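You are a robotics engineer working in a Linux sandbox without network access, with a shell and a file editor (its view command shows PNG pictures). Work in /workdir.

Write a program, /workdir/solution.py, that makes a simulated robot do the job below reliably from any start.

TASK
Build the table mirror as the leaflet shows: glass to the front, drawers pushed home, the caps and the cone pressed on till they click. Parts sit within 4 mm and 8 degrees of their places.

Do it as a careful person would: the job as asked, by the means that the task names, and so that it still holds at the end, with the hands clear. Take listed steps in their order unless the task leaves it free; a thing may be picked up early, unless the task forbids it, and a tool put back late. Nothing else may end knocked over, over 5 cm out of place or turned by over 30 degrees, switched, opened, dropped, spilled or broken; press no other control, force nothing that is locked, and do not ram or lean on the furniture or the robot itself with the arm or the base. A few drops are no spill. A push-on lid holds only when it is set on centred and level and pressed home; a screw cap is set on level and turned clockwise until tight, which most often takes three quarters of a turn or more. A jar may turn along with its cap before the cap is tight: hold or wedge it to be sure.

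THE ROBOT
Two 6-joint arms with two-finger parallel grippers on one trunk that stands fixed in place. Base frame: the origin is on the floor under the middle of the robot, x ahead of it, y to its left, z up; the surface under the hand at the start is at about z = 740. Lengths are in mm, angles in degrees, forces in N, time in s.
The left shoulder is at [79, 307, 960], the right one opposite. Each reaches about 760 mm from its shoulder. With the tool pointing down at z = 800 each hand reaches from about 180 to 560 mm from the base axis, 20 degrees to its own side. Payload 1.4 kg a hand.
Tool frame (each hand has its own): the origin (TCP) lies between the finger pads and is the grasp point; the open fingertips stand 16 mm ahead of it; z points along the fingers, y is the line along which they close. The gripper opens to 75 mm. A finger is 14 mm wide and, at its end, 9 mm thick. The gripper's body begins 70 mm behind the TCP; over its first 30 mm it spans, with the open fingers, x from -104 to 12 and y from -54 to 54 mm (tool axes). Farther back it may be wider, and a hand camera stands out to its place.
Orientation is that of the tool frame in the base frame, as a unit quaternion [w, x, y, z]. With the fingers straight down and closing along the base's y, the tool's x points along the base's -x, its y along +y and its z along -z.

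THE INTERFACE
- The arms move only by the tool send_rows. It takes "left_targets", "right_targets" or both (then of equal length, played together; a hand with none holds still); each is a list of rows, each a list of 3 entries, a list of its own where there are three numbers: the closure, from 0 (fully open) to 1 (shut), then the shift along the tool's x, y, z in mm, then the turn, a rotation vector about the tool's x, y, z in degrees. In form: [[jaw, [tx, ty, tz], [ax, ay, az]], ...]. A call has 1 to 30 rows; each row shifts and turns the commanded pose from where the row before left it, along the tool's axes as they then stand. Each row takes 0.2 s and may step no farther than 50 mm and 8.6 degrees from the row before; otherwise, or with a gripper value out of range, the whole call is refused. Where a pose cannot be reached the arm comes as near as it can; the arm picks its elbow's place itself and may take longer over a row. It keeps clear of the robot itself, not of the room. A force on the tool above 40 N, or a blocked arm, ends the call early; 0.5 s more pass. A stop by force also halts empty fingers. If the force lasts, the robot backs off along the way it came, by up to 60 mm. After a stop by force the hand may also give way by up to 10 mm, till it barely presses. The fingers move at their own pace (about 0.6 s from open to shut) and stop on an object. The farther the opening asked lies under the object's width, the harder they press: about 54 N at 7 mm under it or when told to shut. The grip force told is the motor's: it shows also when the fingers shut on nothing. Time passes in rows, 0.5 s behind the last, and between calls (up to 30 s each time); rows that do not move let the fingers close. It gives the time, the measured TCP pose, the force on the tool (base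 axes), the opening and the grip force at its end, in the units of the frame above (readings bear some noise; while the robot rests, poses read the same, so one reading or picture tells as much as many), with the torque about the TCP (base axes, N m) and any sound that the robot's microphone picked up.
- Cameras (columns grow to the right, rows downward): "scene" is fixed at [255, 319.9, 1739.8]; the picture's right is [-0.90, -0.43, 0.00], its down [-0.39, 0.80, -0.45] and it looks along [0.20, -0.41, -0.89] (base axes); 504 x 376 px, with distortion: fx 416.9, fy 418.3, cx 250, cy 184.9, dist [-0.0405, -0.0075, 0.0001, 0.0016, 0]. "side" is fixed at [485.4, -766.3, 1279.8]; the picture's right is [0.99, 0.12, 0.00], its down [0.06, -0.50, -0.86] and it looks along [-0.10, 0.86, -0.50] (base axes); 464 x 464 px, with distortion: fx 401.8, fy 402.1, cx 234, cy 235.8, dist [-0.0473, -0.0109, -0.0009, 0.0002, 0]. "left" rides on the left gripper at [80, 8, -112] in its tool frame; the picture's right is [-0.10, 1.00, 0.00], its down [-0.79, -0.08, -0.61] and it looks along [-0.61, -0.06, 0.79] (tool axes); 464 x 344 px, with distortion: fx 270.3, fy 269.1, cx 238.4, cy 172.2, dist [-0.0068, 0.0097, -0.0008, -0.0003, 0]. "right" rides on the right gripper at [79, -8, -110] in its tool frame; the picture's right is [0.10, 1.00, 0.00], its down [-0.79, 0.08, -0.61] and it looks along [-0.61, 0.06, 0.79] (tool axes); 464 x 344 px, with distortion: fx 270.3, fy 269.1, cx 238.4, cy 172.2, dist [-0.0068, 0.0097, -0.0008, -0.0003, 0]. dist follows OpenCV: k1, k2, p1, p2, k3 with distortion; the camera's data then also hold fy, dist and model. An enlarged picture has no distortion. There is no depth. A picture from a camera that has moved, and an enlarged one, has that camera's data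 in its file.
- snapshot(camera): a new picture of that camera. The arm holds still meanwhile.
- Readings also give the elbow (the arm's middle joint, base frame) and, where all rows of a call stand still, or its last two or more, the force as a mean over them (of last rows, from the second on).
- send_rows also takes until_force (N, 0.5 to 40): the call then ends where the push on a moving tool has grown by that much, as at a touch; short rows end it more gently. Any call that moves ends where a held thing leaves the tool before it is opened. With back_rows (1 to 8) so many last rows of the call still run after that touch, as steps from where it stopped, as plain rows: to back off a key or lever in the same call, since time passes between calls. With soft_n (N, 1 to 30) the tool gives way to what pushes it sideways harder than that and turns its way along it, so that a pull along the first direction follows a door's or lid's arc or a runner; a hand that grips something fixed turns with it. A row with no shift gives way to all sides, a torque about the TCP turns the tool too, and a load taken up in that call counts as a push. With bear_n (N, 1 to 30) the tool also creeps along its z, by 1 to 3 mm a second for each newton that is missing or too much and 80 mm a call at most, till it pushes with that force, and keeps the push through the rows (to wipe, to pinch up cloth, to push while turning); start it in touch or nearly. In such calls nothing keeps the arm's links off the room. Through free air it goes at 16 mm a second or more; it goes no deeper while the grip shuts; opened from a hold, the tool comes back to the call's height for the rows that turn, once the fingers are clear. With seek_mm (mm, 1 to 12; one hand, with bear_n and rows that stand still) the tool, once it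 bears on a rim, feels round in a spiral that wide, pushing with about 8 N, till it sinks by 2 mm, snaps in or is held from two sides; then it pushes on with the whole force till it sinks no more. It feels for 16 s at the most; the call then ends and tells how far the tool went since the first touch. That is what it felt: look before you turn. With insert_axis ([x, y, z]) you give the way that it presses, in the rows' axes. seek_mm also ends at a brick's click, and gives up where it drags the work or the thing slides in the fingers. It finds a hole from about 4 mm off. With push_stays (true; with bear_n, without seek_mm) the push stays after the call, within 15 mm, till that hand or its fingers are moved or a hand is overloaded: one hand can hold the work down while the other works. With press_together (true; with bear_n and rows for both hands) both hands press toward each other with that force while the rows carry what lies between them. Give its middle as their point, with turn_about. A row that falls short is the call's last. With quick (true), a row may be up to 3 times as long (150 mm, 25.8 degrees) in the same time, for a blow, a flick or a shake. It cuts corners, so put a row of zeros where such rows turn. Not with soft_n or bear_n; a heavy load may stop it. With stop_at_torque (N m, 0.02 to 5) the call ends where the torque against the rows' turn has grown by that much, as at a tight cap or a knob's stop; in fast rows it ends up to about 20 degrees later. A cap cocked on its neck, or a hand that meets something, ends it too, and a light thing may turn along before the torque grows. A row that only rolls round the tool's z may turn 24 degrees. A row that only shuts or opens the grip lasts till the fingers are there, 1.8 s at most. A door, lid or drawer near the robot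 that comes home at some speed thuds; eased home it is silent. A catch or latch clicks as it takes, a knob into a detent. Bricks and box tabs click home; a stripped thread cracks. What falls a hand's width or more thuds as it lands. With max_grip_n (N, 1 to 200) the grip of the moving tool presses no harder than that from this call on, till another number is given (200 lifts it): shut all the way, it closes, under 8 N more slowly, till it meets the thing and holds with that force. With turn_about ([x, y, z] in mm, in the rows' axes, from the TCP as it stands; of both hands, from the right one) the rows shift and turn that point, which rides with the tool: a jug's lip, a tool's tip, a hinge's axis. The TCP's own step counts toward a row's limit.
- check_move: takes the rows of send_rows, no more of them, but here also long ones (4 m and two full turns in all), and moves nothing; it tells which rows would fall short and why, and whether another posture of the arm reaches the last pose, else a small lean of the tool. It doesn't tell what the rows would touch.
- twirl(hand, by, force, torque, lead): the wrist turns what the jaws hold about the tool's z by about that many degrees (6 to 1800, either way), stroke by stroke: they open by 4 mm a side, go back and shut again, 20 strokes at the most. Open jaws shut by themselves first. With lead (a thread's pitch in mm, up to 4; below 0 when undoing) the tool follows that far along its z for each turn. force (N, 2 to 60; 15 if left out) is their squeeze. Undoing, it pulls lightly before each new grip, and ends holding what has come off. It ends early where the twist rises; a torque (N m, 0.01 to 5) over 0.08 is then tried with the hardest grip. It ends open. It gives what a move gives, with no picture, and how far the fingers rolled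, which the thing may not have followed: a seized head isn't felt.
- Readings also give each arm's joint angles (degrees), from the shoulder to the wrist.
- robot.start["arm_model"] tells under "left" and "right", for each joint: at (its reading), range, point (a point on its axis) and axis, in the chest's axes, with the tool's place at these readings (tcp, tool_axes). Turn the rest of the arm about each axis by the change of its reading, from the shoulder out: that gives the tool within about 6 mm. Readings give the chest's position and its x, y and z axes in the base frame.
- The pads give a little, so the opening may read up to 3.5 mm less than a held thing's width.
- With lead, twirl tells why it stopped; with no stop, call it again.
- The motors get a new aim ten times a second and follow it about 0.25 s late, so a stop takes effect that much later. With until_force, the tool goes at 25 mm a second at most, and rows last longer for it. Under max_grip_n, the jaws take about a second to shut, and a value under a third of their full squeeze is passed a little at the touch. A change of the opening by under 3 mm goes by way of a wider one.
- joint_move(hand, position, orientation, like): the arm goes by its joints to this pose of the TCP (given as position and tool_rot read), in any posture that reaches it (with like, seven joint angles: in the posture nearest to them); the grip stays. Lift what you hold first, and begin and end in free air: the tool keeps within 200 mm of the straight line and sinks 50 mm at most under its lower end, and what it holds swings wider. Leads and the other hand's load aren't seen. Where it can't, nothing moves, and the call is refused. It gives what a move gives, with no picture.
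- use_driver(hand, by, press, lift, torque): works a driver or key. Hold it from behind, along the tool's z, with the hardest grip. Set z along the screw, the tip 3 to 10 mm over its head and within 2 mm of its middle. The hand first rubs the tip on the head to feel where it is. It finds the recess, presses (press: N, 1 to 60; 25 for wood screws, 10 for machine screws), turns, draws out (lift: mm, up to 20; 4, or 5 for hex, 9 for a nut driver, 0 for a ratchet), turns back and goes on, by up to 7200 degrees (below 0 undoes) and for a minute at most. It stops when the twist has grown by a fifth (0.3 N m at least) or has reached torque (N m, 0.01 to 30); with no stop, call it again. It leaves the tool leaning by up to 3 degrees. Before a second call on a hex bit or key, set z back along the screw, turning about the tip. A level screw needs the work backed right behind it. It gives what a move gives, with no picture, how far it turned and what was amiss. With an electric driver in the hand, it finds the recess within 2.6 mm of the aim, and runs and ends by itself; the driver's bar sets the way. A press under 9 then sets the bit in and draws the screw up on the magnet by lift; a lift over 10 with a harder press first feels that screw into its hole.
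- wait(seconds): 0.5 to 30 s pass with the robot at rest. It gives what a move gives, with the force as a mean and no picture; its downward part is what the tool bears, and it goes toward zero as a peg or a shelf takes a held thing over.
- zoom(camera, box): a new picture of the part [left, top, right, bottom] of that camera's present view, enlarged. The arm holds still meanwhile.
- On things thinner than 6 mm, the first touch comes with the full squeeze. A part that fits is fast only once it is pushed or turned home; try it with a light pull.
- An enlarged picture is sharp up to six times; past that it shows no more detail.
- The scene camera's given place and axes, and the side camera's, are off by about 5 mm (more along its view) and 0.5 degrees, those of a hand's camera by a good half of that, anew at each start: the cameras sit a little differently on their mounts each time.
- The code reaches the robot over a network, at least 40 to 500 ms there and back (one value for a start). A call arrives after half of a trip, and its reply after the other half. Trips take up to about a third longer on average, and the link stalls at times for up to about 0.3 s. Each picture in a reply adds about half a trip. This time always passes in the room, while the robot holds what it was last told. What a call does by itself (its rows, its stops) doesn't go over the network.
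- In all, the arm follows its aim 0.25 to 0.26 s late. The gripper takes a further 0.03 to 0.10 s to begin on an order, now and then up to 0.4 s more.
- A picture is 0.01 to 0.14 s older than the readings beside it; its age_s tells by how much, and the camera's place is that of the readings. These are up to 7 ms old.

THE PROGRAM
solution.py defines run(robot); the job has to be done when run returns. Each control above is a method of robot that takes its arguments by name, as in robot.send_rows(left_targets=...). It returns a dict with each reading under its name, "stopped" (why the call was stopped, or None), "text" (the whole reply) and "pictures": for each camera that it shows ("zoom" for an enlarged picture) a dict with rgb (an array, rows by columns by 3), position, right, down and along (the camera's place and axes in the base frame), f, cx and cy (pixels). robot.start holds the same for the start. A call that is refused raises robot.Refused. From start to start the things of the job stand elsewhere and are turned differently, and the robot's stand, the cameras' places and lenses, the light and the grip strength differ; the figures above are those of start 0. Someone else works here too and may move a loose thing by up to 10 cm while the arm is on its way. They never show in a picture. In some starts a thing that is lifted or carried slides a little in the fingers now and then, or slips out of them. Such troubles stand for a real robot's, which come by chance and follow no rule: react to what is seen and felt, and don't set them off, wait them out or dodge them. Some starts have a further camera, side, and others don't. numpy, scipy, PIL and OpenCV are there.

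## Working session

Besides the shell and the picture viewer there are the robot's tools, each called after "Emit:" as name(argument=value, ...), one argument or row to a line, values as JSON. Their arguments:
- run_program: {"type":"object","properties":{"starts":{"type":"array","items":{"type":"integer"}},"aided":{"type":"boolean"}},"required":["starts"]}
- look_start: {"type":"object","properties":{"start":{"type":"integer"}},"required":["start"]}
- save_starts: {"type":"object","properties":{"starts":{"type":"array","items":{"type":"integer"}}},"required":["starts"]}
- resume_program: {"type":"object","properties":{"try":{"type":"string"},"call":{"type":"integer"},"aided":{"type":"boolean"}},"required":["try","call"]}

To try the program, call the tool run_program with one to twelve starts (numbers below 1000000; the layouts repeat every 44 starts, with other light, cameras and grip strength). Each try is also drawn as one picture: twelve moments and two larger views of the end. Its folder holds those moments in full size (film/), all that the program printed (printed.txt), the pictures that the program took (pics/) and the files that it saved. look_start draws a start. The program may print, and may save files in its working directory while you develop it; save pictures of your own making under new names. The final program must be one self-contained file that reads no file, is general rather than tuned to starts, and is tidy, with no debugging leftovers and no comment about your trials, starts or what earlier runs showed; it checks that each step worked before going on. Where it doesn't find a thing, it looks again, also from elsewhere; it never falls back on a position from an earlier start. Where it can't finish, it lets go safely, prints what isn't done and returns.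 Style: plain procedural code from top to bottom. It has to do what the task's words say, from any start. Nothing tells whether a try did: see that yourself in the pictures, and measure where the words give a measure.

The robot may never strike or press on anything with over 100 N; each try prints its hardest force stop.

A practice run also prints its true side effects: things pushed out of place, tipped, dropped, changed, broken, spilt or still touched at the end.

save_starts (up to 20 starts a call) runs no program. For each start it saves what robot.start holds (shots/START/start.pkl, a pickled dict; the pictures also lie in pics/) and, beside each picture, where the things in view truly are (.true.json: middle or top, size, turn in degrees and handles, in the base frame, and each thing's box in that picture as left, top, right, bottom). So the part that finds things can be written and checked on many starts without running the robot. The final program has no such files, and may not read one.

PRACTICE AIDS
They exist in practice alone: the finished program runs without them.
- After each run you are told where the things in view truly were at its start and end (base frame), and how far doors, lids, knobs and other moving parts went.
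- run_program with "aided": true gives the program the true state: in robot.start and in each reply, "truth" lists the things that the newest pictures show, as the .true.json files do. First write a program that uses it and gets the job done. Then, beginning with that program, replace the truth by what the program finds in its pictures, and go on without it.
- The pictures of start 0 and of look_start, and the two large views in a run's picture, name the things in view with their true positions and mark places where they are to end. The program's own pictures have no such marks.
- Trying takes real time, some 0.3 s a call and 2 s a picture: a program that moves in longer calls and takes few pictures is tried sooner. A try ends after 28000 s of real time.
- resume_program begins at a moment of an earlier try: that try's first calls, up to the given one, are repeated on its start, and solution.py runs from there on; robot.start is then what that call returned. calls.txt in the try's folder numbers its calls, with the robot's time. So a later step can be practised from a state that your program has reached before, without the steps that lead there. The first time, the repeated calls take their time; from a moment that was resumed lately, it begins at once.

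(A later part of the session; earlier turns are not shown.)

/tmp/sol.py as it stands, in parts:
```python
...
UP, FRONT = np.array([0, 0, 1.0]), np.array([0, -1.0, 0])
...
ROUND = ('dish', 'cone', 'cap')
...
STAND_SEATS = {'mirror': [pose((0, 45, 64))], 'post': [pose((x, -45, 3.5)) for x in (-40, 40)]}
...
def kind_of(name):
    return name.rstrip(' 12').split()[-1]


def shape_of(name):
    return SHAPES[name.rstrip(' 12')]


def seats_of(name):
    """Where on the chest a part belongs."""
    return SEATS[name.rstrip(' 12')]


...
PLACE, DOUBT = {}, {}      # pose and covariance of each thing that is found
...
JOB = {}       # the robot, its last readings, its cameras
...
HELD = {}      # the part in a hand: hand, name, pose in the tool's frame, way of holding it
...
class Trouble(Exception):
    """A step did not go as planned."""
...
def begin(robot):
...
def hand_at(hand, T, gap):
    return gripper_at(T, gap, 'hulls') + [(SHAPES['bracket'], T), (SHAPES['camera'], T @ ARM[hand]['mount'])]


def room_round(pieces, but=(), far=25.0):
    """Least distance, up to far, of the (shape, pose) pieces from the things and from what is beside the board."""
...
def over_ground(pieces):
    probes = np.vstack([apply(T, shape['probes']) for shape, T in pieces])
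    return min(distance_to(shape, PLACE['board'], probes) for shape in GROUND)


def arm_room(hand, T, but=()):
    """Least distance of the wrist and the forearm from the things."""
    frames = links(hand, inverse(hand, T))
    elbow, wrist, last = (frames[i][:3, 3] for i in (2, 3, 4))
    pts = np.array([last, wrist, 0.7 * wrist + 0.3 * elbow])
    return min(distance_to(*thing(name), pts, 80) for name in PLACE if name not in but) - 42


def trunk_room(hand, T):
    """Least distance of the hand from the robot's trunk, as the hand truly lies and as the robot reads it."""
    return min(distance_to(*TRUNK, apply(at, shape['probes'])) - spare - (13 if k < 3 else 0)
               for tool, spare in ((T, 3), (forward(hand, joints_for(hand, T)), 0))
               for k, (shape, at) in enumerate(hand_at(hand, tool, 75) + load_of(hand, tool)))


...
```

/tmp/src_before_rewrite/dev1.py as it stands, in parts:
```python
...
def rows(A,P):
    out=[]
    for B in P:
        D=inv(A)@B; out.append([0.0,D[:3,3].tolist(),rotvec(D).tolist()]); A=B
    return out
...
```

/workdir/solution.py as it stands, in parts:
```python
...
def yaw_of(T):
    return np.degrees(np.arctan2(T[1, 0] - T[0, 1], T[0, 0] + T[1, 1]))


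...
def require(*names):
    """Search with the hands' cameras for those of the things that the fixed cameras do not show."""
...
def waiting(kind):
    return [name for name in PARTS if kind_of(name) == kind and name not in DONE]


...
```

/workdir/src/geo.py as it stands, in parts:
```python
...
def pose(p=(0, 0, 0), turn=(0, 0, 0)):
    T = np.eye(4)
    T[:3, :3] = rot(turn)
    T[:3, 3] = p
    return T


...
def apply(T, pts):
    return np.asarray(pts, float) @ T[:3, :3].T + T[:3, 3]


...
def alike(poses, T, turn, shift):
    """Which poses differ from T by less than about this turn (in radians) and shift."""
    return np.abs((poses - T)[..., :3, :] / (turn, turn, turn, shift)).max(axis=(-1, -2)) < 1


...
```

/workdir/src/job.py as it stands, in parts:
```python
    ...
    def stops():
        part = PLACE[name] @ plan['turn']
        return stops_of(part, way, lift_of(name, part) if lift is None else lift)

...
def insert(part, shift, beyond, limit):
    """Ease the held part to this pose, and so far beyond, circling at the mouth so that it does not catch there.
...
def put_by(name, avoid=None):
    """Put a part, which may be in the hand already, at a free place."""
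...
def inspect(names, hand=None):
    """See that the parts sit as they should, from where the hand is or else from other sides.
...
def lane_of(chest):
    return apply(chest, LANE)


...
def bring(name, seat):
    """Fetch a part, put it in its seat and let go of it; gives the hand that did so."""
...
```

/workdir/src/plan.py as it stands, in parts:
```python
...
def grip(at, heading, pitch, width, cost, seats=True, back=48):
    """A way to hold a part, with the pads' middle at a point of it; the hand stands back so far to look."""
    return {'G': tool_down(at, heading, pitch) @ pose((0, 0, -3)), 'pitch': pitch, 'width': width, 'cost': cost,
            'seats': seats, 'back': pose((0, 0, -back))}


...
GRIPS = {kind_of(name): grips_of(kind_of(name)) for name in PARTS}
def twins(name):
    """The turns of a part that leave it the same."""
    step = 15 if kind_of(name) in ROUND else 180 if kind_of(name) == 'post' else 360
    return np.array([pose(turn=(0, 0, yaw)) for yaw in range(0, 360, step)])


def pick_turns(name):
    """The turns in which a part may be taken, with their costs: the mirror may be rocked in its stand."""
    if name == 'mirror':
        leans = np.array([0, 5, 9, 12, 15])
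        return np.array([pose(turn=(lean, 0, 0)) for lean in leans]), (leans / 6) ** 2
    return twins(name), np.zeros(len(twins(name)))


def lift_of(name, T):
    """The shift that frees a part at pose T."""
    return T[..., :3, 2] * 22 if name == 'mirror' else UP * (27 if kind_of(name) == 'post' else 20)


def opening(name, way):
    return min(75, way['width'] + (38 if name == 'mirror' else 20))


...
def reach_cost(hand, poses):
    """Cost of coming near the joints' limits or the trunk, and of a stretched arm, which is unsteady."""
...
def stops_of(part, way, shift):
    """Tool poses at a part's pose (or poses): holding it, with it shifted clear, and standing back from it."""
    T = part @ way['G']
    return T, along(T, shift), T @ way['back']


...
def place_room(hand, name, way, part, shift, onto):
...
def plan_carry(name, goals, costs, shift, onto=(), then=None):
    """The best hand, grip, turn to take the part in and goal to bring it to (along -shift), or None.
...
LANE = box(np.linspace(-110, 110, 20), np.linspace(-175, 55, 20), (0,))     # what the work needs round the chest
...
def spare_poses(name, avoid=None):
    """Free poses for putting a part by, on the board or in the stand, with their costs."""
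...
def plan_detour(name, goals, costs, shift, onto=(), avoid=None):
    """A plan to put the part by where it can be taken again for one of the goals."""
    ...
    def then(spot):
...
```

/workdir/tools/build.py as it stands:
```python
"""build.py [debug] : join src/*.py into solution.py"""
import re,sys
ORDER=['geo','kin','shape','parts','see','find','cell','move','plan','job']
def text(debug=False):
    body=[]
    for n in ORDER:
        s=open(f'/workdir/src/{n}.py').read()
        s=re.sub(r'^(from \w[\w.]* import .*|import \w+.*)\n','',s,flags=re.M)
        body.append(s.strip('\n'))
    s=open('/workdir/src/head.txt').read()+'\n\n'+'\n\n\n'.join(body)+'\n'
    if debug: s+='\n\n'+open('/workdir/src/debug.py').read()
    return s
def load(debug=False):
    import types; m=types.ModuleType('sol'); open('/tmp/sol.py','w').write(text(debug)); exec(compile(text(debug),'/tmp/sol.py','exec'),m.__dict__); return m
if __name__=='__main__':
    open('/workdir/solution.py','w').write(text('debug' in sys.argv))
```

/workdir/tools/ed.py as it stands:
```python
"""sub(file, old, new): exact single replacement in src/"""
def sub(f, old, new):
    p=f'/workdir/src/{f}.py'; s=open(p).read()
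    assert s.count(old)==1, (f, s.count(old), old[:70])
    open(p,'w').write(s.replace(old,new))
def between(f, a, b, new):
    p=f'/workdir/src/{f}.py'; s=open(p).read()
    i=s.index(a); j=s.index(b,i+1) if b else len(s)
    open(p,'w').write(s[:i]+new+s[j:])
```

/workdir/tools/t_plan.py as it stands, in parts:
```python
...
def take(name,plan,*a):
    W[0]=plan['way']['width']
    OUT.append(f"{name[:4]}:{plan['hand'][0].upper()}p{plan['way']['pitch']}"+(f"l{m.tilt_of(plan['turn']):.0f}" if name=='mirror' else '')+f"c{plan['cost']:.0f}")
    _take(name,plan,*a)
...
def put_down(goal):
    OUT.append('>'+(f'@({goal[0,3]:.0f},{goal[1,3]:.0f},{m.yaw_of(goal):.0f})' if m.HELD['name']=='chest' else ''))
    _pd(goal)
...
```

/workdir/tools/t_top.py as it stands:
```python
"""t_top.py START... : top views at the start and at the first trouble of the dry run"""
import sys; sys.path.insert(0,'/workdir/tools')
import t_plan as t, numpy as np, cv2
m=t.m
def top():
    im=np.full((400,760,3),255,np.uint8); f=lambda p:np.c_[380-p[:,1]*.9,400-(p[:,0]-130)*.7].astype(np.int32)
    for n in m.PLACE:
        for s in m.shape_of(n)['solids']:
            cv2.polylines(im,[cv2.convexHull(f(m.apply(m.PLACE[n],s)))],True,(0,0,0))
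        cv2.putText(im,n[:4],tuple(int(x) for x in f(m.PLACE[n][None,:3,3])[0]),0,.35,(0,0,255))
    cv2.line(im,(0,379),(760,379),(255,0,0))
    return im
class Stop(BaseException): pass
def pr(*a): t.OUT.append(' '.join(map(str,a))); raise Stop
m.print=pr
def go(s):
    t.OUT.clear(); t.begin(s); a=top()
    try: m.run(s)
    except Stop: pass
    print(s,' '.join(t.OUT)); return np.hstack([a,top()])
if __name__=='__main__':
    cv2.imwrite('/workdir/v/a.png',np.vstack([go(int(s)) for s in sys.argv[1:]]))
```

```bash
cd /workdir && pkill -f t_plan; cat > /tmp/b.py <<'EOF'
import sys; sys.path.insert(0,'/workdir/tools')
import t_top as tt, numpy as np, cv2
np.set_printoptions(precision=1,suppress=True,linewidth=200)
m=tt.m; ims=[]
for s,n in ((13,'pink drawer'),(16,'purple drawer'),(18,None)):
  ims.append(tt.go(s))
  if n is None: break
  for h in m.SIDE:
    for i,w in enumerate(m.GRIPS['drawer']):
        st=m.stops_of(m.PLACE[n],w,20*m.UP); c=m.reach_cost(h,st)
        if np.isfinite(c):
            g=m.opening(n,w)
            print(h[0],i,w['pitch'],w['width'],w['G'][:3,3].round(),c.round(1),np.array([min(m.room_round(m.hand_at(h,T,g),[n]) for T in st),min(m.arm_room(h,T) for T in st),min(m.trunk_room(h,T) for T in st)]))
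cv2.imwrite('v/a.png',np.vstack(ims))
EOF
OMP_NUM_THREADS=1 timeout 300 python3 /tmp/b.py | sed 's/np.float64//g'
```

```text
13 dish:Lp12c1 > ches:Rp12c19 >@(410,65,-142) purp:Lp0c13 /l-45 gree:Lp6c13 /l0 Trouble: the pink drawer cannot be brought to its place
l 9 -12 58 [ 0. 19. 20.] 3.5 [13.4 38.  24. ]
l 14 -12 58 [ 0. 17. 20.] 0.0 [-34.4  38.   24. ]
l 15 0 58 [-0. 18. 20.] 0.0 [-22.4  38.   24. ]
l 16 15 58 [-0. 19. 20.] 0.0 [-9.4 38.  24. ]
l 17 30 58 [-0. 20. 20.] 0.0 [ 4.1 38.  24. ]
l 18 40 58 [-0. 20. 19.] 0.0 [13.9 38.  24. ]
l 19 -12 58 [ 0. 46. 20.] 1.5 [ 7.9 38.  24. ]
l 20 0 58 [-0. 45. 20.] 3.8 [18.1 38.  24. ]
l 24 -12 58 [ 0. 44. 20.] 0.0 [-28.  38.  24.]
l 25 0 58 [-0. 45. 20.] 0.0 [-11.2  38.   24. ]
l 26 15 58 [-0. 46. 20.] 0.0 [ 5.8 38.  24. ]
l 27 30 58 [-0. 46. 20.] 0.0 [19.3 38.  24. ]
l 28 40 58 [-0. 47. 19.] 0.0 [17. 38. 24.]
l 29 -12 58 [ 0. 73. 20.] 0.3 [ 2.6 38.  24. ]
l 30 0 58 [-0. 72. 20.] 1.8 [13. 38. 24.]
l 34 -12 58 [ 0. 71. 20.] 0.0 [-12.9  38.   24. ]
l 35 0 58 [-0. 72. 20.] 0.0 [-1.5 38.  24. ]
l 36 15 58 [-0. 73. 20.] 0.0 [17.7 38.  24. ]
l 37 30 58 [-0. 74. 20.] 0.0 [17.2 38.  24. ]
l 38 40 58 [-0. 74. 19.] 0.0 [15.1 38.  24. ]
l 40 0 3 [-28.  45.  27.] 2.8 [18.2 38.  24. ]
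l 51 0 3 [ 0. 88. 27.] 0.0 [17.6 38.  24. ]
l 52 0 3 [-28.  45.  27.] 0.0 [ 4.9 38.  24. ]
l 53 0 3 [28. 45. 27.] 0.0 [-7.8 38.  24. ]
l 54 15 3 [ 1. 88. 27.] 0.0 [22.9 38.  24. ]
l 55 15 3 [-28.  46.  27.] 0.0 [22.6 38.  24. ]
l 56 15 3 [28. 46. 27.] 0.0 [ 6.6 38.  24. ]
l 57 30 3 [ 1. 88. 27.] 0.0 [25. 38. 24.]
l 58 30 3 [-28.  46.  27.] 0.0 [21.2 38.  24. ]
l 59 30 3 [28. 46. 27.] 0.0 [21.5 38.  24. ]
l 60 40 3 [ 2. 88. 26.] 0.0 [ 8.8 38.  24. ]
l 61 40 3 [-28.  47.  26.] 0.0 [13.9 38.  24. ]
l 62 40 3 [28. 47. 26.] 0.0 [25. 38. 24.]
16 pink:Lp0c7 > pink:Rp12c5 /r0 gree:Lp-12c8 > gree:Rp24c5 /r0 Trouble: the purple drawer cannot be brought to its place
l 14 -12 58 [ 0. 17. 20.] 0.0 [-16.   38.   12.6]
l 15 0 58 [-0. 18. 20.] 0.1 [-9.6 38.   8.5]
l 16 15 58 [-0. 19. 20.] 3.1 [ 1.3 38.  -1. ]
l 24 -12 58 [ 0. 44. 20.] 0.8 [-9.1 38.   3.8]
l 25 0 58 [-0. 45. 20.] 2.7 [-4.2 38.  -0.3]
l 39 0 3 [-0. 88. 27.] 0.0 [25.  38.  14.9]
l 53 0 3 [28. 45. 27.] 0.0 [13.7 38.  24. ]
l 56 15 3 [28. 46. 27.] 0.0 [25.  38.  15.8]
l 59 30 3 [28. 46. 27.] 0.2 [ 5.8 38.   6.8]
l 62 40 3 [28. 47. 26.] 1.8 [-1.4 38.   1.3]
r 1 0 58 [-0.  4. 24.] 0.0 [ 20.  38. -16.]
r 2 6 58 [-0.  5. 24.] 0.0 [ 17.3  38.  -14.2]
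r 3 12 58 [-0.  6. 24.] 0.0 [ 14.3  38.  -12.2]
r 4 18 58 [-0.  8. 24.] 0.0 [11.5 38.  -9.8]
r 5 24 58 [-0.  9. 24.] 0.0 [ 8.9 38.  -7.2]
r 6 30 58 [-0. 10. 24.] 0.0 [ 6.7 38.  -4.3]
r 7 36 58 [-0. 11. 23.] 0.0 [ 2.2 38.   0.1]
r 8 42 58 [-0. 12. 23.] 0.0 [-12.2  38.    3.2]
r 10 0 58 [-0. 18. 20.] 0.0 [ 25.   38.  -20.5]
r 11 15 58 [-0. 17. 20.] 0.0 [ 19.8  38.  -14.4]
r 12 30 58 [-0. 16. 20.] 0.0 [10.6 38.  -6.4]
r 13 40 58 [-0. 16. 19.] 0.0 [-11.3  38.   -0.3]
r 21 15 58 [-0. 44. 20.] 0.0 [ 22.3  38.  -23.1]
r 22 30 58 [-0. 44. 20.] 0.0 [ 12.3  38.  -13.7]
r 23 40 58 [-0. 43. 19.] 0.0 [-11.3  38.   -7.1]
r 31 15 58 [-0. 71. 20.] 0.8 [ 22.8  38.  -30. ]
r 32 30 58 [-0. 70. 20.] 0.0 [  9.6  38.  -19.4]
r 33 40 58 [-0. 70. 19.] 0.0 [-11.3  38.  -14.3]
r 44 15 3 [28. 44. 27.] 0.0 [25.  38.   2.9]
r 47 30 3 [28. 44. 27.] 0.0 [19.3 38.  10.8]
r 50 40 3 [28. 43. 26.] 0.0 [-4.3 38.  16.9]
18 ches:Rp12c5 >@(443,-100,-129) purp:Lp24c1 /l0 gree:Lp30c0 /l0 pink:Lp30c5 /l0 cone:Rp12c1 dish:Rp37c2 post:Rp24c0 post:Rp24c0 mirr:Rp15l5c1 cap :Rp44c1 cap :Rp22c0 The mirror is built.
```

View /workdir/v/a.png

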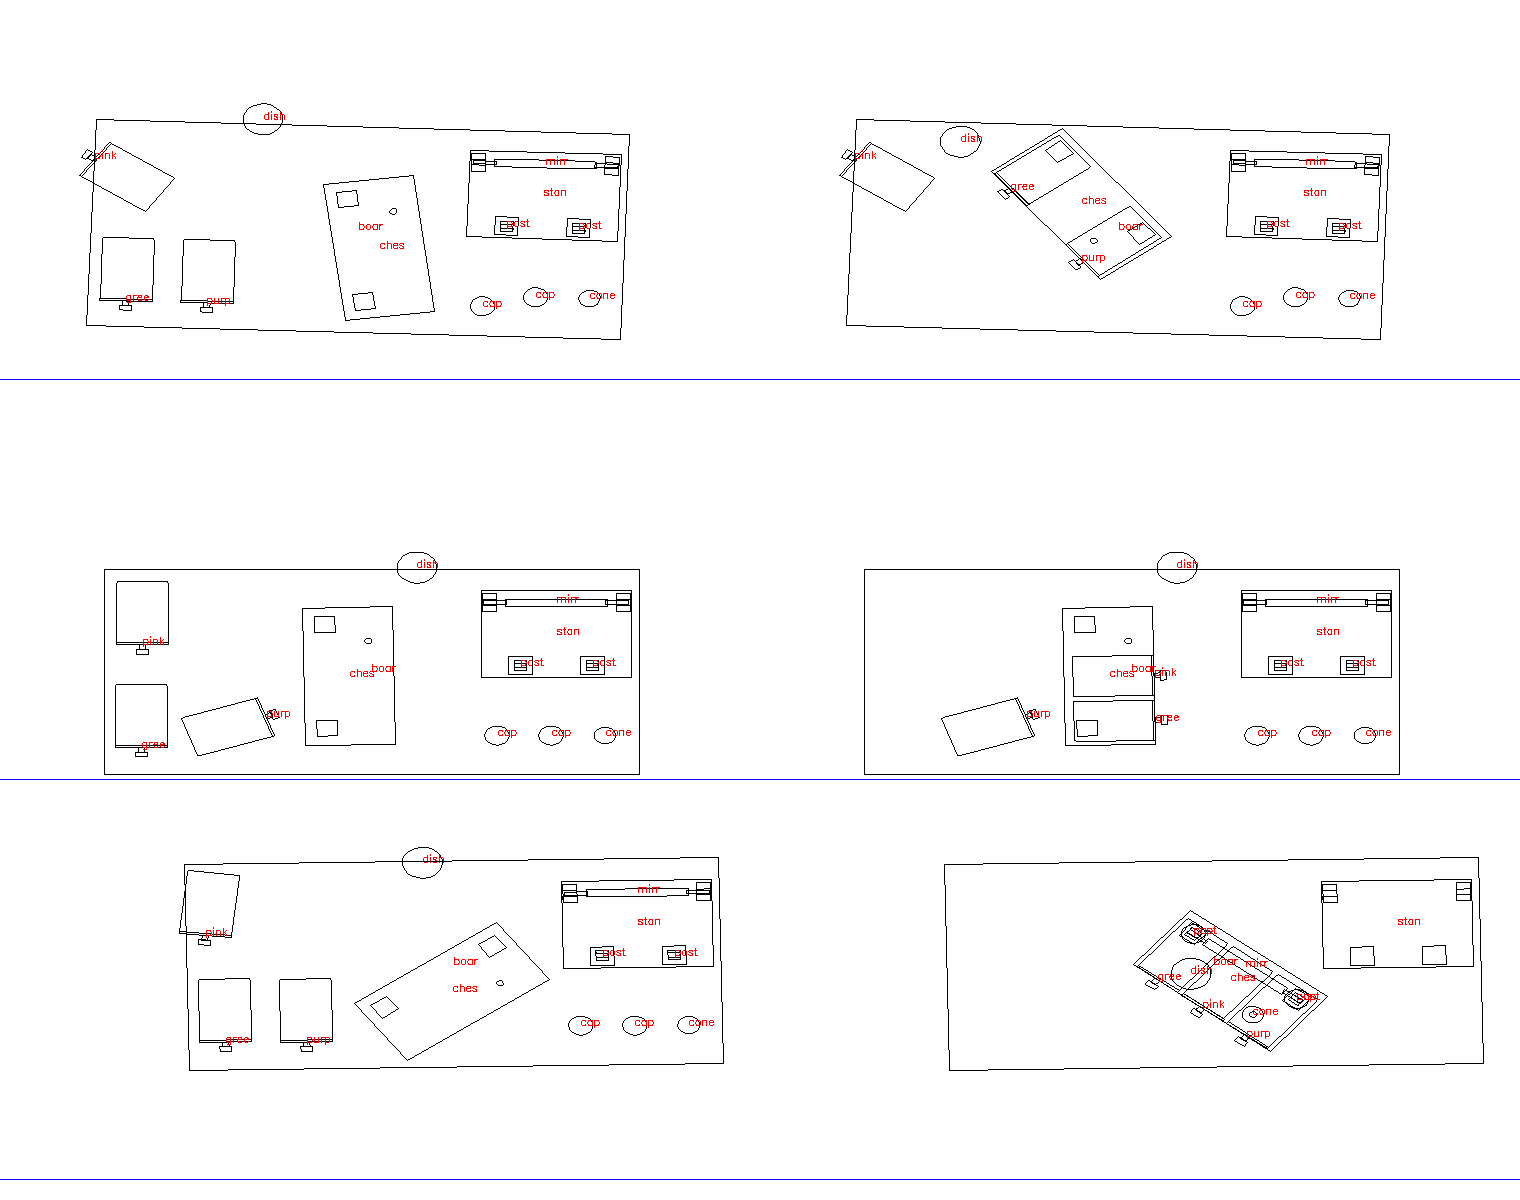

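```bash
cd /workdir && python3 - <<'EOF'
import sys; sys.path.insert(0,'tools')
from ed import sub, between
sub('plan',"distance = cv2.distanceTransform(free, cv2.DIST_L2, 5) * cell","distance = np.minimum(cv2.distanceTransform(free, cv2.DIST_L2, 5), 300) * cell")
sub('plan',"(1 + poses[:, 1, 0]) * 3)","askew(poses))")
sub('plan','''def chest_costs(''','''def askew(poses):
    """Cost of facing away from the robot."""
    return 3 * (1 + poses[:, 1, 0]) + 25 * np.maximum(poses[:, 1, 0] + 0.45, 0)


def chest_costs(''')
between('plan','''    keep = room > 8
''','''    return (poses[keep]''','''    if avoid is not None and kind not in STAND_SEATS:
        distance = np.linalg.norm(middles[:, None, :2] - avoid[None, :, :2], axis=2).min(axis=1)
        costs += np.clip(shape_of(name)['radius'] + 10 - distance, 0, 40) / 2
    keep = room > 8
''')
sub('plan','''def plan_detour(name, goals, costs, shift, onto=(), avoid=None):
    """A plan to put the part by where it can be taken again for one of the goals."""
    poses, spare_costs = spare_poses(name, avoid)
''','''def plan_detour(name, goals, costs, shift, onto=()):
    """A plan to put the part by where it can be taken again for one of the goals."""
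    poses, spare_costs = spare_poses(name)
''')
sub('plan','''            checked.add(('then', j))
''','''            checked.add(('then', j))
            patience -= 20
''')
sub('plan','''    checked = set()
    while len(checked) < 400:''','''    checked, patience = set(), 400
    while len(checked) < patience:''')
between('job','def put_by(','# ----------------------------------------------------------------','''def put_by(name, avoid=None):
    """Put a part, which may be in the hand already, at a free place and facing the robot as far as may be."""
    if HELD and HELD['name'] != name:
        put_by(HELD['name'], avoid)
    goals, costs = spare_poses(name, avoid)
    plan = plan_carry(name, goals, costs + askew(goals) * (kind_of(name) not in ROUND), 20 * UP) if len(goals) else None
    if plan is None:
        raise Trouble(f'there is no free place for the {name}')
    if not HELD:
        take(name, plan)
    put_down(plan['goal'])


def fetch(name, goals, costs, shift, onto=()):
    """Take a part so that it can be brought to one of the goals, putting it by on the way if need be."""
    if HELD and HELD['name'] != name:
        put_by(HELD['name'], lane_of(PLACE['chest']) if onto else None)
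    for detours in range(4):
        plan = plan_carry(name, goals, costs, shift, onto)
        awkward = plan is None or (plan['cost'] > np.min(costs) + 7 and not detours)
        detour = plan_detour(name, goals, costs, shift, onto) if awkward else None
        if detour and (plan is None or detour['cost'] + 2 < plan['cost']):
            plan = detour
        if plan is None and not detours and (HELD or kind_of(name) in ('drawer', 'chest')):
            put_by(name)
            continue
        if plan is None:
            break
        if not HELD:
            take(name, plan)
        if plan is not detour:
            return plan['goal']
        put_down(plan['goal'])
    JOB['cramped'] = bool(onto)
    raise Trouble(f'the {name} cannot be brought to its place')


''')
sub('job',"shift, onto, lane_of(PLACE['chest']))","shift, onto)")
sub('job',"plan_detour(*errand, lane_of(PLACE['chest']))","plan_detour(*errand)")
sub('job','''def lane_of(chest):
    return apply(chest, LANE)


''','')
sub('plan','''def entry_of(''','''def lane_of(chest):
    return apply(chest, LANE)


def entry_of(''')
EOF
OMP_NUM_THREADS=1 timeout 250 python3 tools/t_plan.py 13 19 1 | cut -c1-400 & OMP_NUM_THREADS=1 timeout 250 python3 tools/t_plan.py 16 3 | cut -c1-400; wait; python3 tools/build.py debug
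```

```text
13 dish:Lp12c1 > ches:Rp12c19 >@(410,65,-142) purp:Lp15c1 > purp:Lp30c0 /l0 pink:Lp30c5 > pink:Lp24c2 /l0 gree:Lp15c2 > gree:Lp36c1 /l0 cone:Rp12c1 dish:Lp12c0 post:Lp24c0 post:Rp24c0 mirr:Rp30l0c0 cap :Rp12c0 cap :Lp22c0 [The mirror is built.] 42s n420
19 ches:Rp12c17 >@(469,28,-90) pink:Lp30c2 > pink:Rp30c0 /r0 purp:Lp6c15 /l-45 gree:Lp6c15 /l45 cone:Rp12c1 dish:Lp12c0 post:Lp36c1 post:Rp24c0 mirr:Rp45l0c0 cap :Rp22c0 cap :Lp22c0 [The mirror is built.] 28s n359
1 dish:Lp22c2 > ches:Lp12c8 >@(461,79,-95) pink:Lp24c0 /l0 gree:Lp18c7 /l0 purp:Lp12c9 /l-45 cone:Lp12c1 dish:Lp12c0 post:Lp24c0 post:Rp24c0 mirr:Rp45l0c0 cap :Lp22c0 cap :Lp22c0 [The mirror is built.] 25s n350Traceback (most recent call last):
  File "/workdir/tools/t_plan.py", line 52, in <module>
    m.run(s)
    ~~~~~^^^
  File "/tmp/sol.py", line 2221, in run
    while next_step():
          ~~~~~~~~~^^
  File "/tmp/sol.py", line 2171, in next_step
    if name in PLACE and name not in SEATED and in_bay(name):
                                                ~~~~~~^^^^^^
  File "/tmp/sol.py", line 2105, in in_bay
    at = inv(PLACE['chest'] @ seats_of(name)[0]) @ PLACE[name]
             ~~~~~^^^^^^^^^
KeyError: 'chest'
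```

```bash
cd /workdir && python3 - <<'EOF'
import sys; sys.path.insert(0,'tools')
from ed import sub, between
sub('job','''    require('chest', *waiting(kind))
''','''    if HELD.get('name') == 'chest':
        put_by('chest')
    require('chest', *waiting(kind))
''')
EOF
cat > /tmp/b.py <<'EOF'
import sys; sys.path.insert(0,'/workdir/tools')
import t_top as tt, numpy as np, cv2
np.set_printoptions(precision=1,suppress=True,linewidth=200)
m=tt.m; ims=[]
pc=m.plan_carry; depth=[0]
def plan_carry(name,goals,*a,**k):
    depth[0]+=1; r=pc(name,goals,*a,**k); depth[0]-=1
    if name in sys.argv[2]: print(' '*depth[0]*3,name,len(goals),r and (r['hand'],r['way']['pitch'],r['way']['width'],r['goal'][:2,3],round(m.yaw_of(r['goal'])),round(float(r['cost']),1)))
    return r
m.plan_carry=plan_carry
cv2.imwrite('v/a.png',tt.go(int(sys.argv[1])))
EOF
OMP_NUM_THREADS=1 timeout 300 python3 /tmp/b.py 16 chest | head -40;  OMP_NUM_THREADS=1 timeout 300 python3 /tmp/b.py 19 "purple drawer" | head -40; wc -l solution.py src/debug.py
```

```text
 chest 44 ('right', 12, 22.4, array([373.,  63.]), -90, 21.1)
16 ches:Rp12c21 >@(373,63,-90) pink:Lp12c7 /l0 purp:Lp15c11 > purp:Rp12c8 /r0 gree:Lp-12c1 > Trouble: the green drawer cannot be brought to its place
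 purple drawer 1 ('left', 6, 58, array([377., -36.]), -90, 12.5)
 purple drawer 1 ('left', 6, 58, array([377., -36.]), -90, 15.3)
 purple drawer 1 ('left', 6, 58, array([377., -36.]), -90, 15.3)
    purple drawer 1 ('left', 30, 58, array([377., -36.]), -90, 1.7)
    purple drawer 1 ('left', 30, 58, array([377., -36.]), -90, 1.5)
    purple drawer 1 ('right', 36, 58, array([377., -36.]), -90, 1.4)
    purple drawer 1 ('left', 30, 58, array([377., -36.]), -90, 1.7)
    purple drawer 1 ('left', 36, 58, array([377., -36.]), -90, 1.4)
    purple drawer 1 ('left', 36, 58, array([377., -36.]), -90, 1.4)
    purple drawer 1 ('right', 24, 58, array([377., -36.]), -90, 3.0)
    purple drawer 1 ('left', 24, 58, array([377., -36.]), -90, 3.0)
    purple drawer 1 ('right', 36, 58, array([377., -36.]), -90, 1.4)
    purple drawer 1 ('left', 30, 58, array([377., -36.]), -90, 1.6)
    purple drawer 1 ('left', 36, 58, array([377., -36.]), -90, 1.4)
    purple drawer 1 ('left', 30, 58, array([377., -36.]), -90, 1.5)
    purple drawer 1 ('left', 36, 58, array([377., -36.]), -90, 1.4)
    purple drawer 1 ('left', 36, 58, array([377., -36.]), -90, 1.4)
    purple drawer 1 ('right', 24, 58, array([377., -36.]), -90, 3.0)
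    purple drawer 1 ('left', 24, 58, array([377., -36.]), -90, 3.0)
    purple drawer 1 ('left', 30, 58, array([377., -36.]), -90, 1.5)
    purple drawer 1 ('left', 36, 58, array([377., -36.]), -90, 1.5)
 purple drawer 291 None
19 ches:Rp12c17 >@(469,28,-90) pink:Lp30c2 > pink:Rp30c0 /r0 purp:Lp6c15 /l-45 gree:Lp6c15 /l45 cone:Rp12c1 dish:Lp12c0 post:Lp36c1 post:Rp24c0 mirr:Rp45l0c0 cap :Rp22c0 cap :Lp22c0 The mirror is built.
  2426 solution.py
   194 src/debug.py
  2620 total
```

```bash
cd /workdir && python3 - <<'EOF'
import sys; sys.path.insert(0,'tools')
from ed import sub, between
between('plan','''        elif then and ('then', j) not in checked:''','''        else:
            return {'hand': hand''','''        elif then and j not in asked:
            asked.append(j)
            further = max(then(goals[j]) - costs[j] - 1.5, 0)
            leaving[:, :, alike(goals, goals[j], 0.1, 35)] += min(further, 5)
            leaving[:, :, j] += max(further - 5, 0)
            if len(asked) == 15:
                leaving[:, :, np.setdiff1d(np.arange(len(goals)), asked)] = np.inf
''')
sub('plan','''    checked, patience = set(), 400
    while len(checked) < patience:''','''    checked, asked = set(), []
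    while len(checked) < 400:''')
EOF
OMP_NUM_THREADS=1 timeout 300 python3 /tmp/b.py 16 "green drawer" | tail -12;  OMP_NUM_THREADS=1 timeout 300 python3 /tmp/b.py 19 "x" | head -40; cat > /tmp/c.py <<'EOF'
import sys; sys.path.insert(0,'/workdir/tools')
import t_top as tt, numpy as np
np.set_printoptions(precision=1,suppress=True,linewidth=200)
m=tt.m
tt.go(16)
n='green drawer'; e,sh=m.entry_of(n,m.seats_of(n)[0]); g=m.PLACE['chest']@e; sh=m.PLACE['chest'][:3,:3]@sh
for w in m.GRIPS['drawer']:
    if w['seats']: print(w['pitch'],[(m.reach_cost(h,m.stops_of(g,w,sh)).round(1),round(m.place_room(h,n,w,g,sh,['chest']),1),[round(m.trunk_room(h,T)) for T in m.stops_of(g,w,sh)]) for h in m.SIDE])
EOF
OMP_NUM_THREADS=1 python3 /tmp/c.py | sed 's/np.float64//g'
```

```text
 green drawer 1 None
    green drawer 1 None
    green drawer 1 ('right', 12, 58, array([281., 127.]), -90, 8.1)
    green drawer 1 ('left', 12, 58, array([281., 127.]), -90, 8.1)
    green drawer 1 ('left', 12, 58, array([281., 127.]), -90, 8.1)
    green drawer 1 None
    green drawer 1 ('right', 12, 58, array([281., 127.]), -90, 8.1)
    green drawer 1 ('right', 12, 58, array([281., 127.]), -90, 9.0)
    green drawer 1 ('left', 12, 58, array([281., 127.]), -90, 8.1)
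 green drawer 289 ('left', -12, 58, array([253., 159.]), 0, 8.1)
 green drawer 1 ('right', 12, 58, array([281., 127.]), -90, 8.1)
16 ches:Rp12c21 >@(373,63,-90) pink:Lp12c7 /l0 purp:Lp15c10 > purp:Rp12c8 /r0 gree:Lp-12c8 > gree:Rp12c8 /r0 Trouble: the cone cannot be brought to its place
19 ches:Rp12c17 >@(469,28,-90) pink:Lp30c2 > pink:Rp30c0 /r0 purp:Lp15c1 > purp:Lp30c1 /l0 gree:Lp15c0 > gree:Rp36c1 /r0 cone:Rp12c1 dish:Lp12c0 post:Lp36c1 post:Rp24c0 mirr:Rp45l0c0 cap :Rp22c0 cap :Lp22c0 The mirror is built.
16 ches:Rp12c21 >@(373,63,-90) pink:Lp12c7 /l0 purp:Lp15c10 > purp:Rp12c8 /r0 gree:Lp-12c8 > gree:Rp12c8 /r0 Trouble: the cone cannot be brought to its place
-6 [((0.0), (-1.9), [24, 24, 24]), ((inf), (-1.9), [24, 24, 24])]
0 [((0.0), (0.9), [24, 24, 24]), ((0.8), (0.9), [24, 24, 24])]
6 [((0.0), (2.7), [21, 18, 24]), ((0.0), (2.7), [21, 18, 24])]
12 [((1.2), (5.3), [12, 7, 24]), ((1.2), (5.3), [12, 7, 24])]
18 [((inf), (-4.9), [1, -5, 24]), ((inf), (-4.9), [1, -5, 24])]
24 [((inf), (-17.7), [-9, -18, 24]), ((inf), (-17.7), [-9, -18, 24])]
30 [((inf), (-31.2), [-21, -31, 22]), ((inf), (-31.2), [-21, -31, 22])]
36 [((inf), (-32.8), [-29, -33, 3]), ((inf), (-32.8), [-29, -33, 3])]
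42 [((inf), (-32.7), [-29, -33, -17]), ((inf), (-32.7), [-29, -33, -17])]
```

```bash
cd /workdir && cat > /tmp/c.py <<'EOF'
import sys; sys.path.insert(0,'/workdir/tools')
import t_top as tt, numpy as np
np.set_printoptions(precision=0,suppress=True,linewidth=200)
m=tt.m
tt.t.begin(16)
for n in ('cone','cap 1','cap 2'):
  print(n,m.PLACE[n][:2,3]); rows=[]
  for h in m.SIDE:
    for w in m.GRIPS[m.kind_of(n)]:
      for tw in m.twins(n):
        P=m.PLACE[n]@tw; st=m.stops_of(P,w,20*m.UP); c=m.reach_cost(h,st)
        if np.isfinite(c):
            g=m.opening(n,w); r=np.array([min(m.room_round(m.hand_at(h,T,g),[n]) for T in st),min(m.arm_room(h,T) for T in st),min(m.trunk_room(h,T) for T in st)])
            rows.append((r.min(),h[0],w['pitch'],round(m.yaw_of(P)),c.round(1),r))
  for r in sorted(rows,key=lambda r:-r[0])[:5]: print('  ',*r[1:])
EOF
OMP_NUM_THREADS=1 python3 /tmp/c.py | sed 's/np.float64//g'
```

```text
cone [ 222. -250.]
   r -5 -45 2.7 [ 4. 28.  1.]
   r -5 45 2.7 [-0. 28.  1.]
   r -5 -30 0.1 [-1. 28. 12.]
   r 3 -30 3.8 [-1. 35.  2.]
   r -12 -30 0.0 [-1. 20. 17.]
cap 1 [ 222. -130.]
   l -12 30 0.0 [ 7. 19. 17.]
   r -12 30 0.0 [ 7. 19. 17.]
   l -5 30 0.1 [ 7. 28. 12.]
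   r -5 30 0.1 [ 7. 28. 12.]
   l -12 45 0.5 [ 3. 32.  6.]
cap 2 [ 222. -190.]
   r 3 -30 4.1 [ 0. 34.  2.]
   l 3 15 5.1 [-3. 34.  3.]
   r 3 15 4.1 [-3. 34.  3.]
   r 3 -15 4.1 [-4. 34.  3.]
   r -12 60 4.5 [ 1. 19. -4.]
```

```bash
cd /workdir && python3 - <<'EOF'
import sys; sys.path.insert(0,'tools')
from ed import sub, between
between('plan','def pick_turns(','def lift_of(','''def pick_turns(name):
    """The turns in which a part may be taken, with their costs: the mirror and the small parts may rock into the grip."""
    leans = np.array({'mirror': (0, 5, 9, 12, 15), 'cone': (0, -10, 10), 'cap': (0, -10, 10)}.get(kind_of(name), (0,)))
    turns = np.array([twin @ pose(turn=(lean, 0, 0)) for lean in leans for twin in twins(name)])
    return turns, np.repeat((leans / 6) ** 2, len(twins(name)))


''')
sub('plan','''    room = min(min(room_round(hand_at(hand, T, opening(name, way)), [name]), arm_room(hand, T), trunk_room(hand, T),
                   over_ground(hand_at(hand, T, 0)[2:]) - 6) for T in stops)
''','''    room = min(min(room_round(hand_at(hand, T, gap), [name]), arm_room(hand, T), trunk_room(hand, T),
                   over_ground(hand_at(hand, T, 0)[2:]) - 6)
               for T, gap in zip(stops + stops[:1], (opening(name, way), way['width'], opening(name, way), way['width'])))
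''')
sub('job',"""    inspect([name], bring(name, seat))""","""    inspect([name], bring(name, seat))""")
EOF
sed -i 's/      for tw in m.twins(n):/      for tw in m.pick_turns(n)[0]:/; s/round(m.yaw_of(P)),/round(m.yaw_of(P)),round(m.tilt_of(P)),/' /tmp/c.py; OMP_NUM_THREADS=1 python3 /tmp/c.py | sed 's/np.float64//g' &  OMP_NUM_THREADS=1 timeout 250 python3 tools/t_plan.py 16 | cut -c1-400; wait; python3 tools/build.py debug
```

```text
cone [ 222. -250.]
   r -5 -60 10 0.4 [ 7. 26.  5.]
   r -5 -75 10 1.0 [ 8. 26.  2.]
   r -5 -30 10 1.5 [ 2. 26.  5.]
   r 3 -90 10 1.0 [11. 32.  1.]
   r 3 90 10 1.0 [16. 32.  1.]
cap 1 [ 222. -130.]
   l -12 30 0 0.0 [ 7. 19. 17.]
   r -12 30 0 0.0 [ 7. 19. 17.]
   l -5 30 0 0.1 [ 7. 28. 12.]
   r -5 30 0 0.1 [ 7. 28. 12.]
   r -12 60 10 0.0 [ 5. 30.  7.]
cap 2 [ 222. -190.]
   l 44 -105 10 0.0 [ 5. 13.  4.]
   r -12 75 10 0.4 [ 4. 17.  4.]
   r -5 75 10 1.0 [ 6. 25.  2.]
   r 3 -90 10 2.2 [12. 32.  1.]
   r 3 90 10 1.0 [16. 32.  1.]
16 ches:Rp12c21 >@(373,63,-90) pink:Lp12c7 /l0 purp:Lp15c10 > purp:Rp12c8 /r0 gree:Lp-12c8 > gree:Rp12c8 /r0 cone:Rp-5c8 dish:Rp22c2 post:Lp24c0 post:Rp24c0 mirr:Rp30l0c0 cap :Rp-12c1 cap :Lp-5c1 [Trouble: the left hand has no free way] [The mirror is built.] 57s n384
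```

Emit:
run_program(
  starts=[0,5,8],
  aided=true,
)

```text
start 0: the program ran to its end; ended at 700 s after 396 calls; force stops 0; side effects: none; picture: runs/019_start0/film.png
truly, at the start (base frame, mm): cream drawer chest middle [517.0, -57.0, 785.0], turned -89.0 degrees; green mini drawer middle [396.0, 186.0, 765.0], turned -89.0 degrees; pink mini drawer middle [543.0, 189.0, 765.0], turned -89.0 degrees; purple mini drawer middle [397.0, 96.0, 765.0], turned -89.0 degrees; gold mirror post middle [485.0, -232.0, 805.0], turned -89.0 degrees; gold mirror post middle [486.0, -312.0, 805.0], turned -89.0 degrees; round pink mirror middle [576.0, -271.0, 812.0], turned -89.0 degrees; blue earring dish middle [373.0, -65.0, 756.0], turned 11.0 degrees; white post cap middle [369.0, -204.0, 759.0], turned -6.0 degrees; white post cap middle [386.0, -269.0, 759.0], turned -89.0 degrees; yellow ring cone middle [387.0, -329.0, 773.0], turned -89.0 degrees; wooden parts stand middle [531.0, -272.0, 781.0], turned -89.0 degrees; white washing basket middle [575.0, 390.0, 785.0], turned 180.0 degrees; lilac t-shirt middle [598.0, 398.0, 788.0]; green felt board middle [472.0, -68.0, 744.0], turned -89.0 degrees; folded lilac t-shirt middle [519.0, -584.0, 769.0], turned -89.0 degrees
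truly, at the end (base frame, mm): cream drawer chest middle [506.0, -86.0, 785.0], turned -99.0 degrees; green mini drawer middle [510.0, -21.0, 777.0], turned -100.0 degrees; pink mini drawer middle [543.0, 189.0, 765.0], turned -89.0 degrees; purple mini drawer middle [397.0, 96.0, 765.0], turned -89.0 degrees; gold mirror post middle [485.0, -232.0, 805.0], turned -89.0 degrees; gold mirror post middle [486.0, -312.0, 805.0], turned -89.0 degrees; round pink mirror middle [576.0, -271.0, 812.0], turned -89.0 degrees; blue earring dish middle [499.0, 115.0, 756.0], turned -79.0 degrees; white post cap middle [369.0, -204.0, 759.0], turned -6.0 degrees; white post cap middle [386.0, -269.0, 759.0], turned -89.0 degrees; yellow ring cone middle [387.0, -329.0, 773.0], turned -89.0 degrees
Trouble: not well seated: green drawer
Trouble: not well seated: green drawer
Trouble: not well seated: green drawer
Trouble: not well seated: green drawer
Trouble: not well seated: green drawer
Trouble: not well seated: green drawer
Trouble: not well seated: green drawer
Trouble: not well seated: green drawer
Trouble: not well seated: green drawer
Trouble: not well seated: green drawer
Trouble: not well seated: green drawer
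Trouble: not well seated: green drawer
Not done: mirror, post 1, post 2, green drawer, pink drawer, purple drawer, dish, cone, cap 1, cap 2

start 5: the program ran to its end; ended at 684 s after 379 calls; force stops 0; side effects: none; picture: runs/019_start5/film.png
truly, at the start (base frame, mm): cream drawer chest middle [430.0, 37.0, 785.0], turned -91.0 degrees; green mini drawer middle [318.0, 284.0, 765.0], turned -91.0 degrees; pink mini drawer middle [465.0, 281.0, 765.0], turned -91.0 degrees; purple mini drawer middle [316.0, 194.0, 765.0], turned -91.0 degrees; gold mirror post middle [392.0, -138.0, 805.0], turned -91.0 degrees; gold mirror post middle [390.0, -218.0, 805.0], turned -91.0 degrees; round pink mirror middle [481.0, -179.0, 812.0], turned -91.0 degrees; blue earring dish middle [311.0, 86.0, 756.0], turned 53.0 degrees; white post cap middle [292.0, -111.0, 759.0], turned -91.0 degrees; white post cap middle [291.0, -171.0, 759.0], turned -91.0 degrees; yellow ring cone middle [273.0, -230.0, 773.0], turned 17.0 degrees; green felt board middle [385.0, 28.0, 744.0], turned -91.0 degrees; wooden parts stand middle [436.0, -179.0, 781.0], turned -91.0 degrees; table mirror leaflet middle [665.0, -53.0, 873.0], turned -92.0 degrees; folded lilac t-shirt middle [419.0, -484.0, 769.0], turned -89.0 degrees; folded lilac t-shirt middle [436.0, -479.0, 749.0], turned -91.0 degrees
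truly, at the end (base frame, mm): cream drawer chest middle [499.0, 50.0, 786.0], turned -100.0 degrees; green mini drawer middle [318.0, 284.0, 765.0], turned -91.0 degrees; pink mini drawer middle [492.0, 52.0, 778.0], turned -100.0 degrees; purple mini drawer middle [316.0, 194.0, 765.0], turned -91.0 degrees; gold mirror post middle [392.0, -138.0, 805.0], turned -91.0 degrees; gold mirror post middle [390.0, -218.0, 805.0], turned -91.0 degrees; round pink mirror middle [481.0, -179.0, 812.0], turned -91.0 degrees; blue earring dish middle [420.0, 209.0, 756.0], turned 97.0 degrees; white post cap middle [292.0, -111.0, 759.0], turned -91.0 degrees; white post cap middle [291.0, -171.0, 759.0], turned -91.0 degrees; yellow ring cone middle [273.0, -230.0, 773.0], turned 17.0 degrees; folded lilac t-shirt middle [419.0, -484.0, 769.0], turned -89.0 degrees; folded lilac t-shirt middle [436.0, -479.0, 749.0], turned -91.0 degrees; white washing basket middle [475.0, 490.0, 785.0], turned -180.0 degrees; wooden parts stand middle [436.0, -179.0, 781.0], turned -91.0 degrees; lilac t-shirt middle [497.0, 498.0, 788.0]
Trouble: not well seated: pink drawer
Trouble: not well seated: pink drawer
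Trouble: not well seated: pink drawer
Trouble: not well seated: pink drawer
Trouble: not well seated: pink drawer
Trouble: not well seated: pink drawer
Trouble: not well seated: pink drawer
Trouble: not well seated: pink drawer
Trouble: not well seated: pink drawer
Trouble: not well seated: pink drawer
Trouble: not well seated: pink drawer
Trouble: the chest is not where it was
Not done: mirror, post 1, post 2, green drawer, pink drawer, purple drawer, dish, cone, cap 1, cap 2

start 8: the program ran to its end; ended at 2023 s after 1462 calls; force stops 0; side effects: none; picture: runs/019_start8/film.png
truly, at the start (base frame, mm): cream drawer chest middle [418.0, -79.0, 785.0], turned -12.0 degrees; green mini drawer middle [349.0, 185.0, 765.0], turned -89.0 degrees; pink mini drawer middle [511.0, 179.0, 765.0], turned -133.0 degrees; purple mini drawer middle [350.0, 95.0, 765.0], turned -89.0 degrees; gold mirror post middle [438.0, -233.0, 805.0], turned -89.0 degrees; gold mirror post middle [439.0, -313.0, 805.0], turned -89.0 degrees; round pink mirror middle [528.0, -272.0, 812.0], turned -89.0 degrees; blue earring dish middle [619.0, 18.0, 748.0], turned 1.0 degrees; white post cap middle [348.0, -221.0, 759.0], turned 90.0 degrees; white post cap middle [338.0, -270.0, 759.0], turned -89.0 degrees; yellow ring cone middle [353.0, -349.0, 773.0], turned 28.0 degrees; wooden parts stand middle [483.0, -273.0, 781.0], turned -89.0 degrees; green felt board middle [425.0, -69.0, 744.0], turned -89.0 degrees; folded lilac t-shirt middle [469.0, -584.0, 769.0], turned -89.0 degrees; folded lilac t-shirt middle [486.0, -579.0, 749.0], turned -91.0 degrees
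truly, at the end (base frame, mm): cream drawer chest middle [479.0, -75.0, 785.0], turned -90.0 degrees; green mini drawer middle [466.0, -10.0, 777.0], turned -90.0 degrees; pink mini drawer middle [468.0, -74.0, 777.0], turned -89.0 degrees; purple mini drawer middle [466.0, -138.0, 777.0], turned -90.0 degrees; gold mirror post middle [440.0, -235.0, 805.0], turned -89.0 degrees; gold mirror post middle [441.0, -315.0, 805.0], turned -89.0 degrees; round pink mirror middle [530.0, -273.0, 812.0], turned -89.0 degrees; blue earring dish middle [329.0, 166.0, 756.0], turned 77.0 degrees; white post cap middle [351.0, -222.0, 759.0], turned 90.0 degrees; white post cap middle [340.0, -271.0, 759.0], turned -89.0 degrees; yellow ring cone middle [457.0, -125.0, 825.0], turned -62.0 degrees; wooden parts stand middle [485.0, -274.0, 781.0], turned -89.0 degrees; white washing basket middle [525.0, 390.0, 785.0], turned -180.0 degrees; folded lilac t-shirt middle [469.0, -584.0, 769.0], turned -89.0 degrees
Trouble: the dish does not go into its seat
Trouble: the dish does not go into its seat
Trouble: the dish does not go into its seat
Trouble: the dish does not go into its seat
Trouble: the dish does not go into its seat
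Trouble: the dish does not go into its seat
Trouble: the dish does not go into its seat
Trouble: the dish does not go into its seat
Trouble: the dish does not go into its seat
Trouble: the dish does not go into its seat
Trouble: the dish does not go into its seat
Trouble: the dish does not go into its seat
Not done: mirror, post 1, post 2, dish, cap 1, cap 2
```

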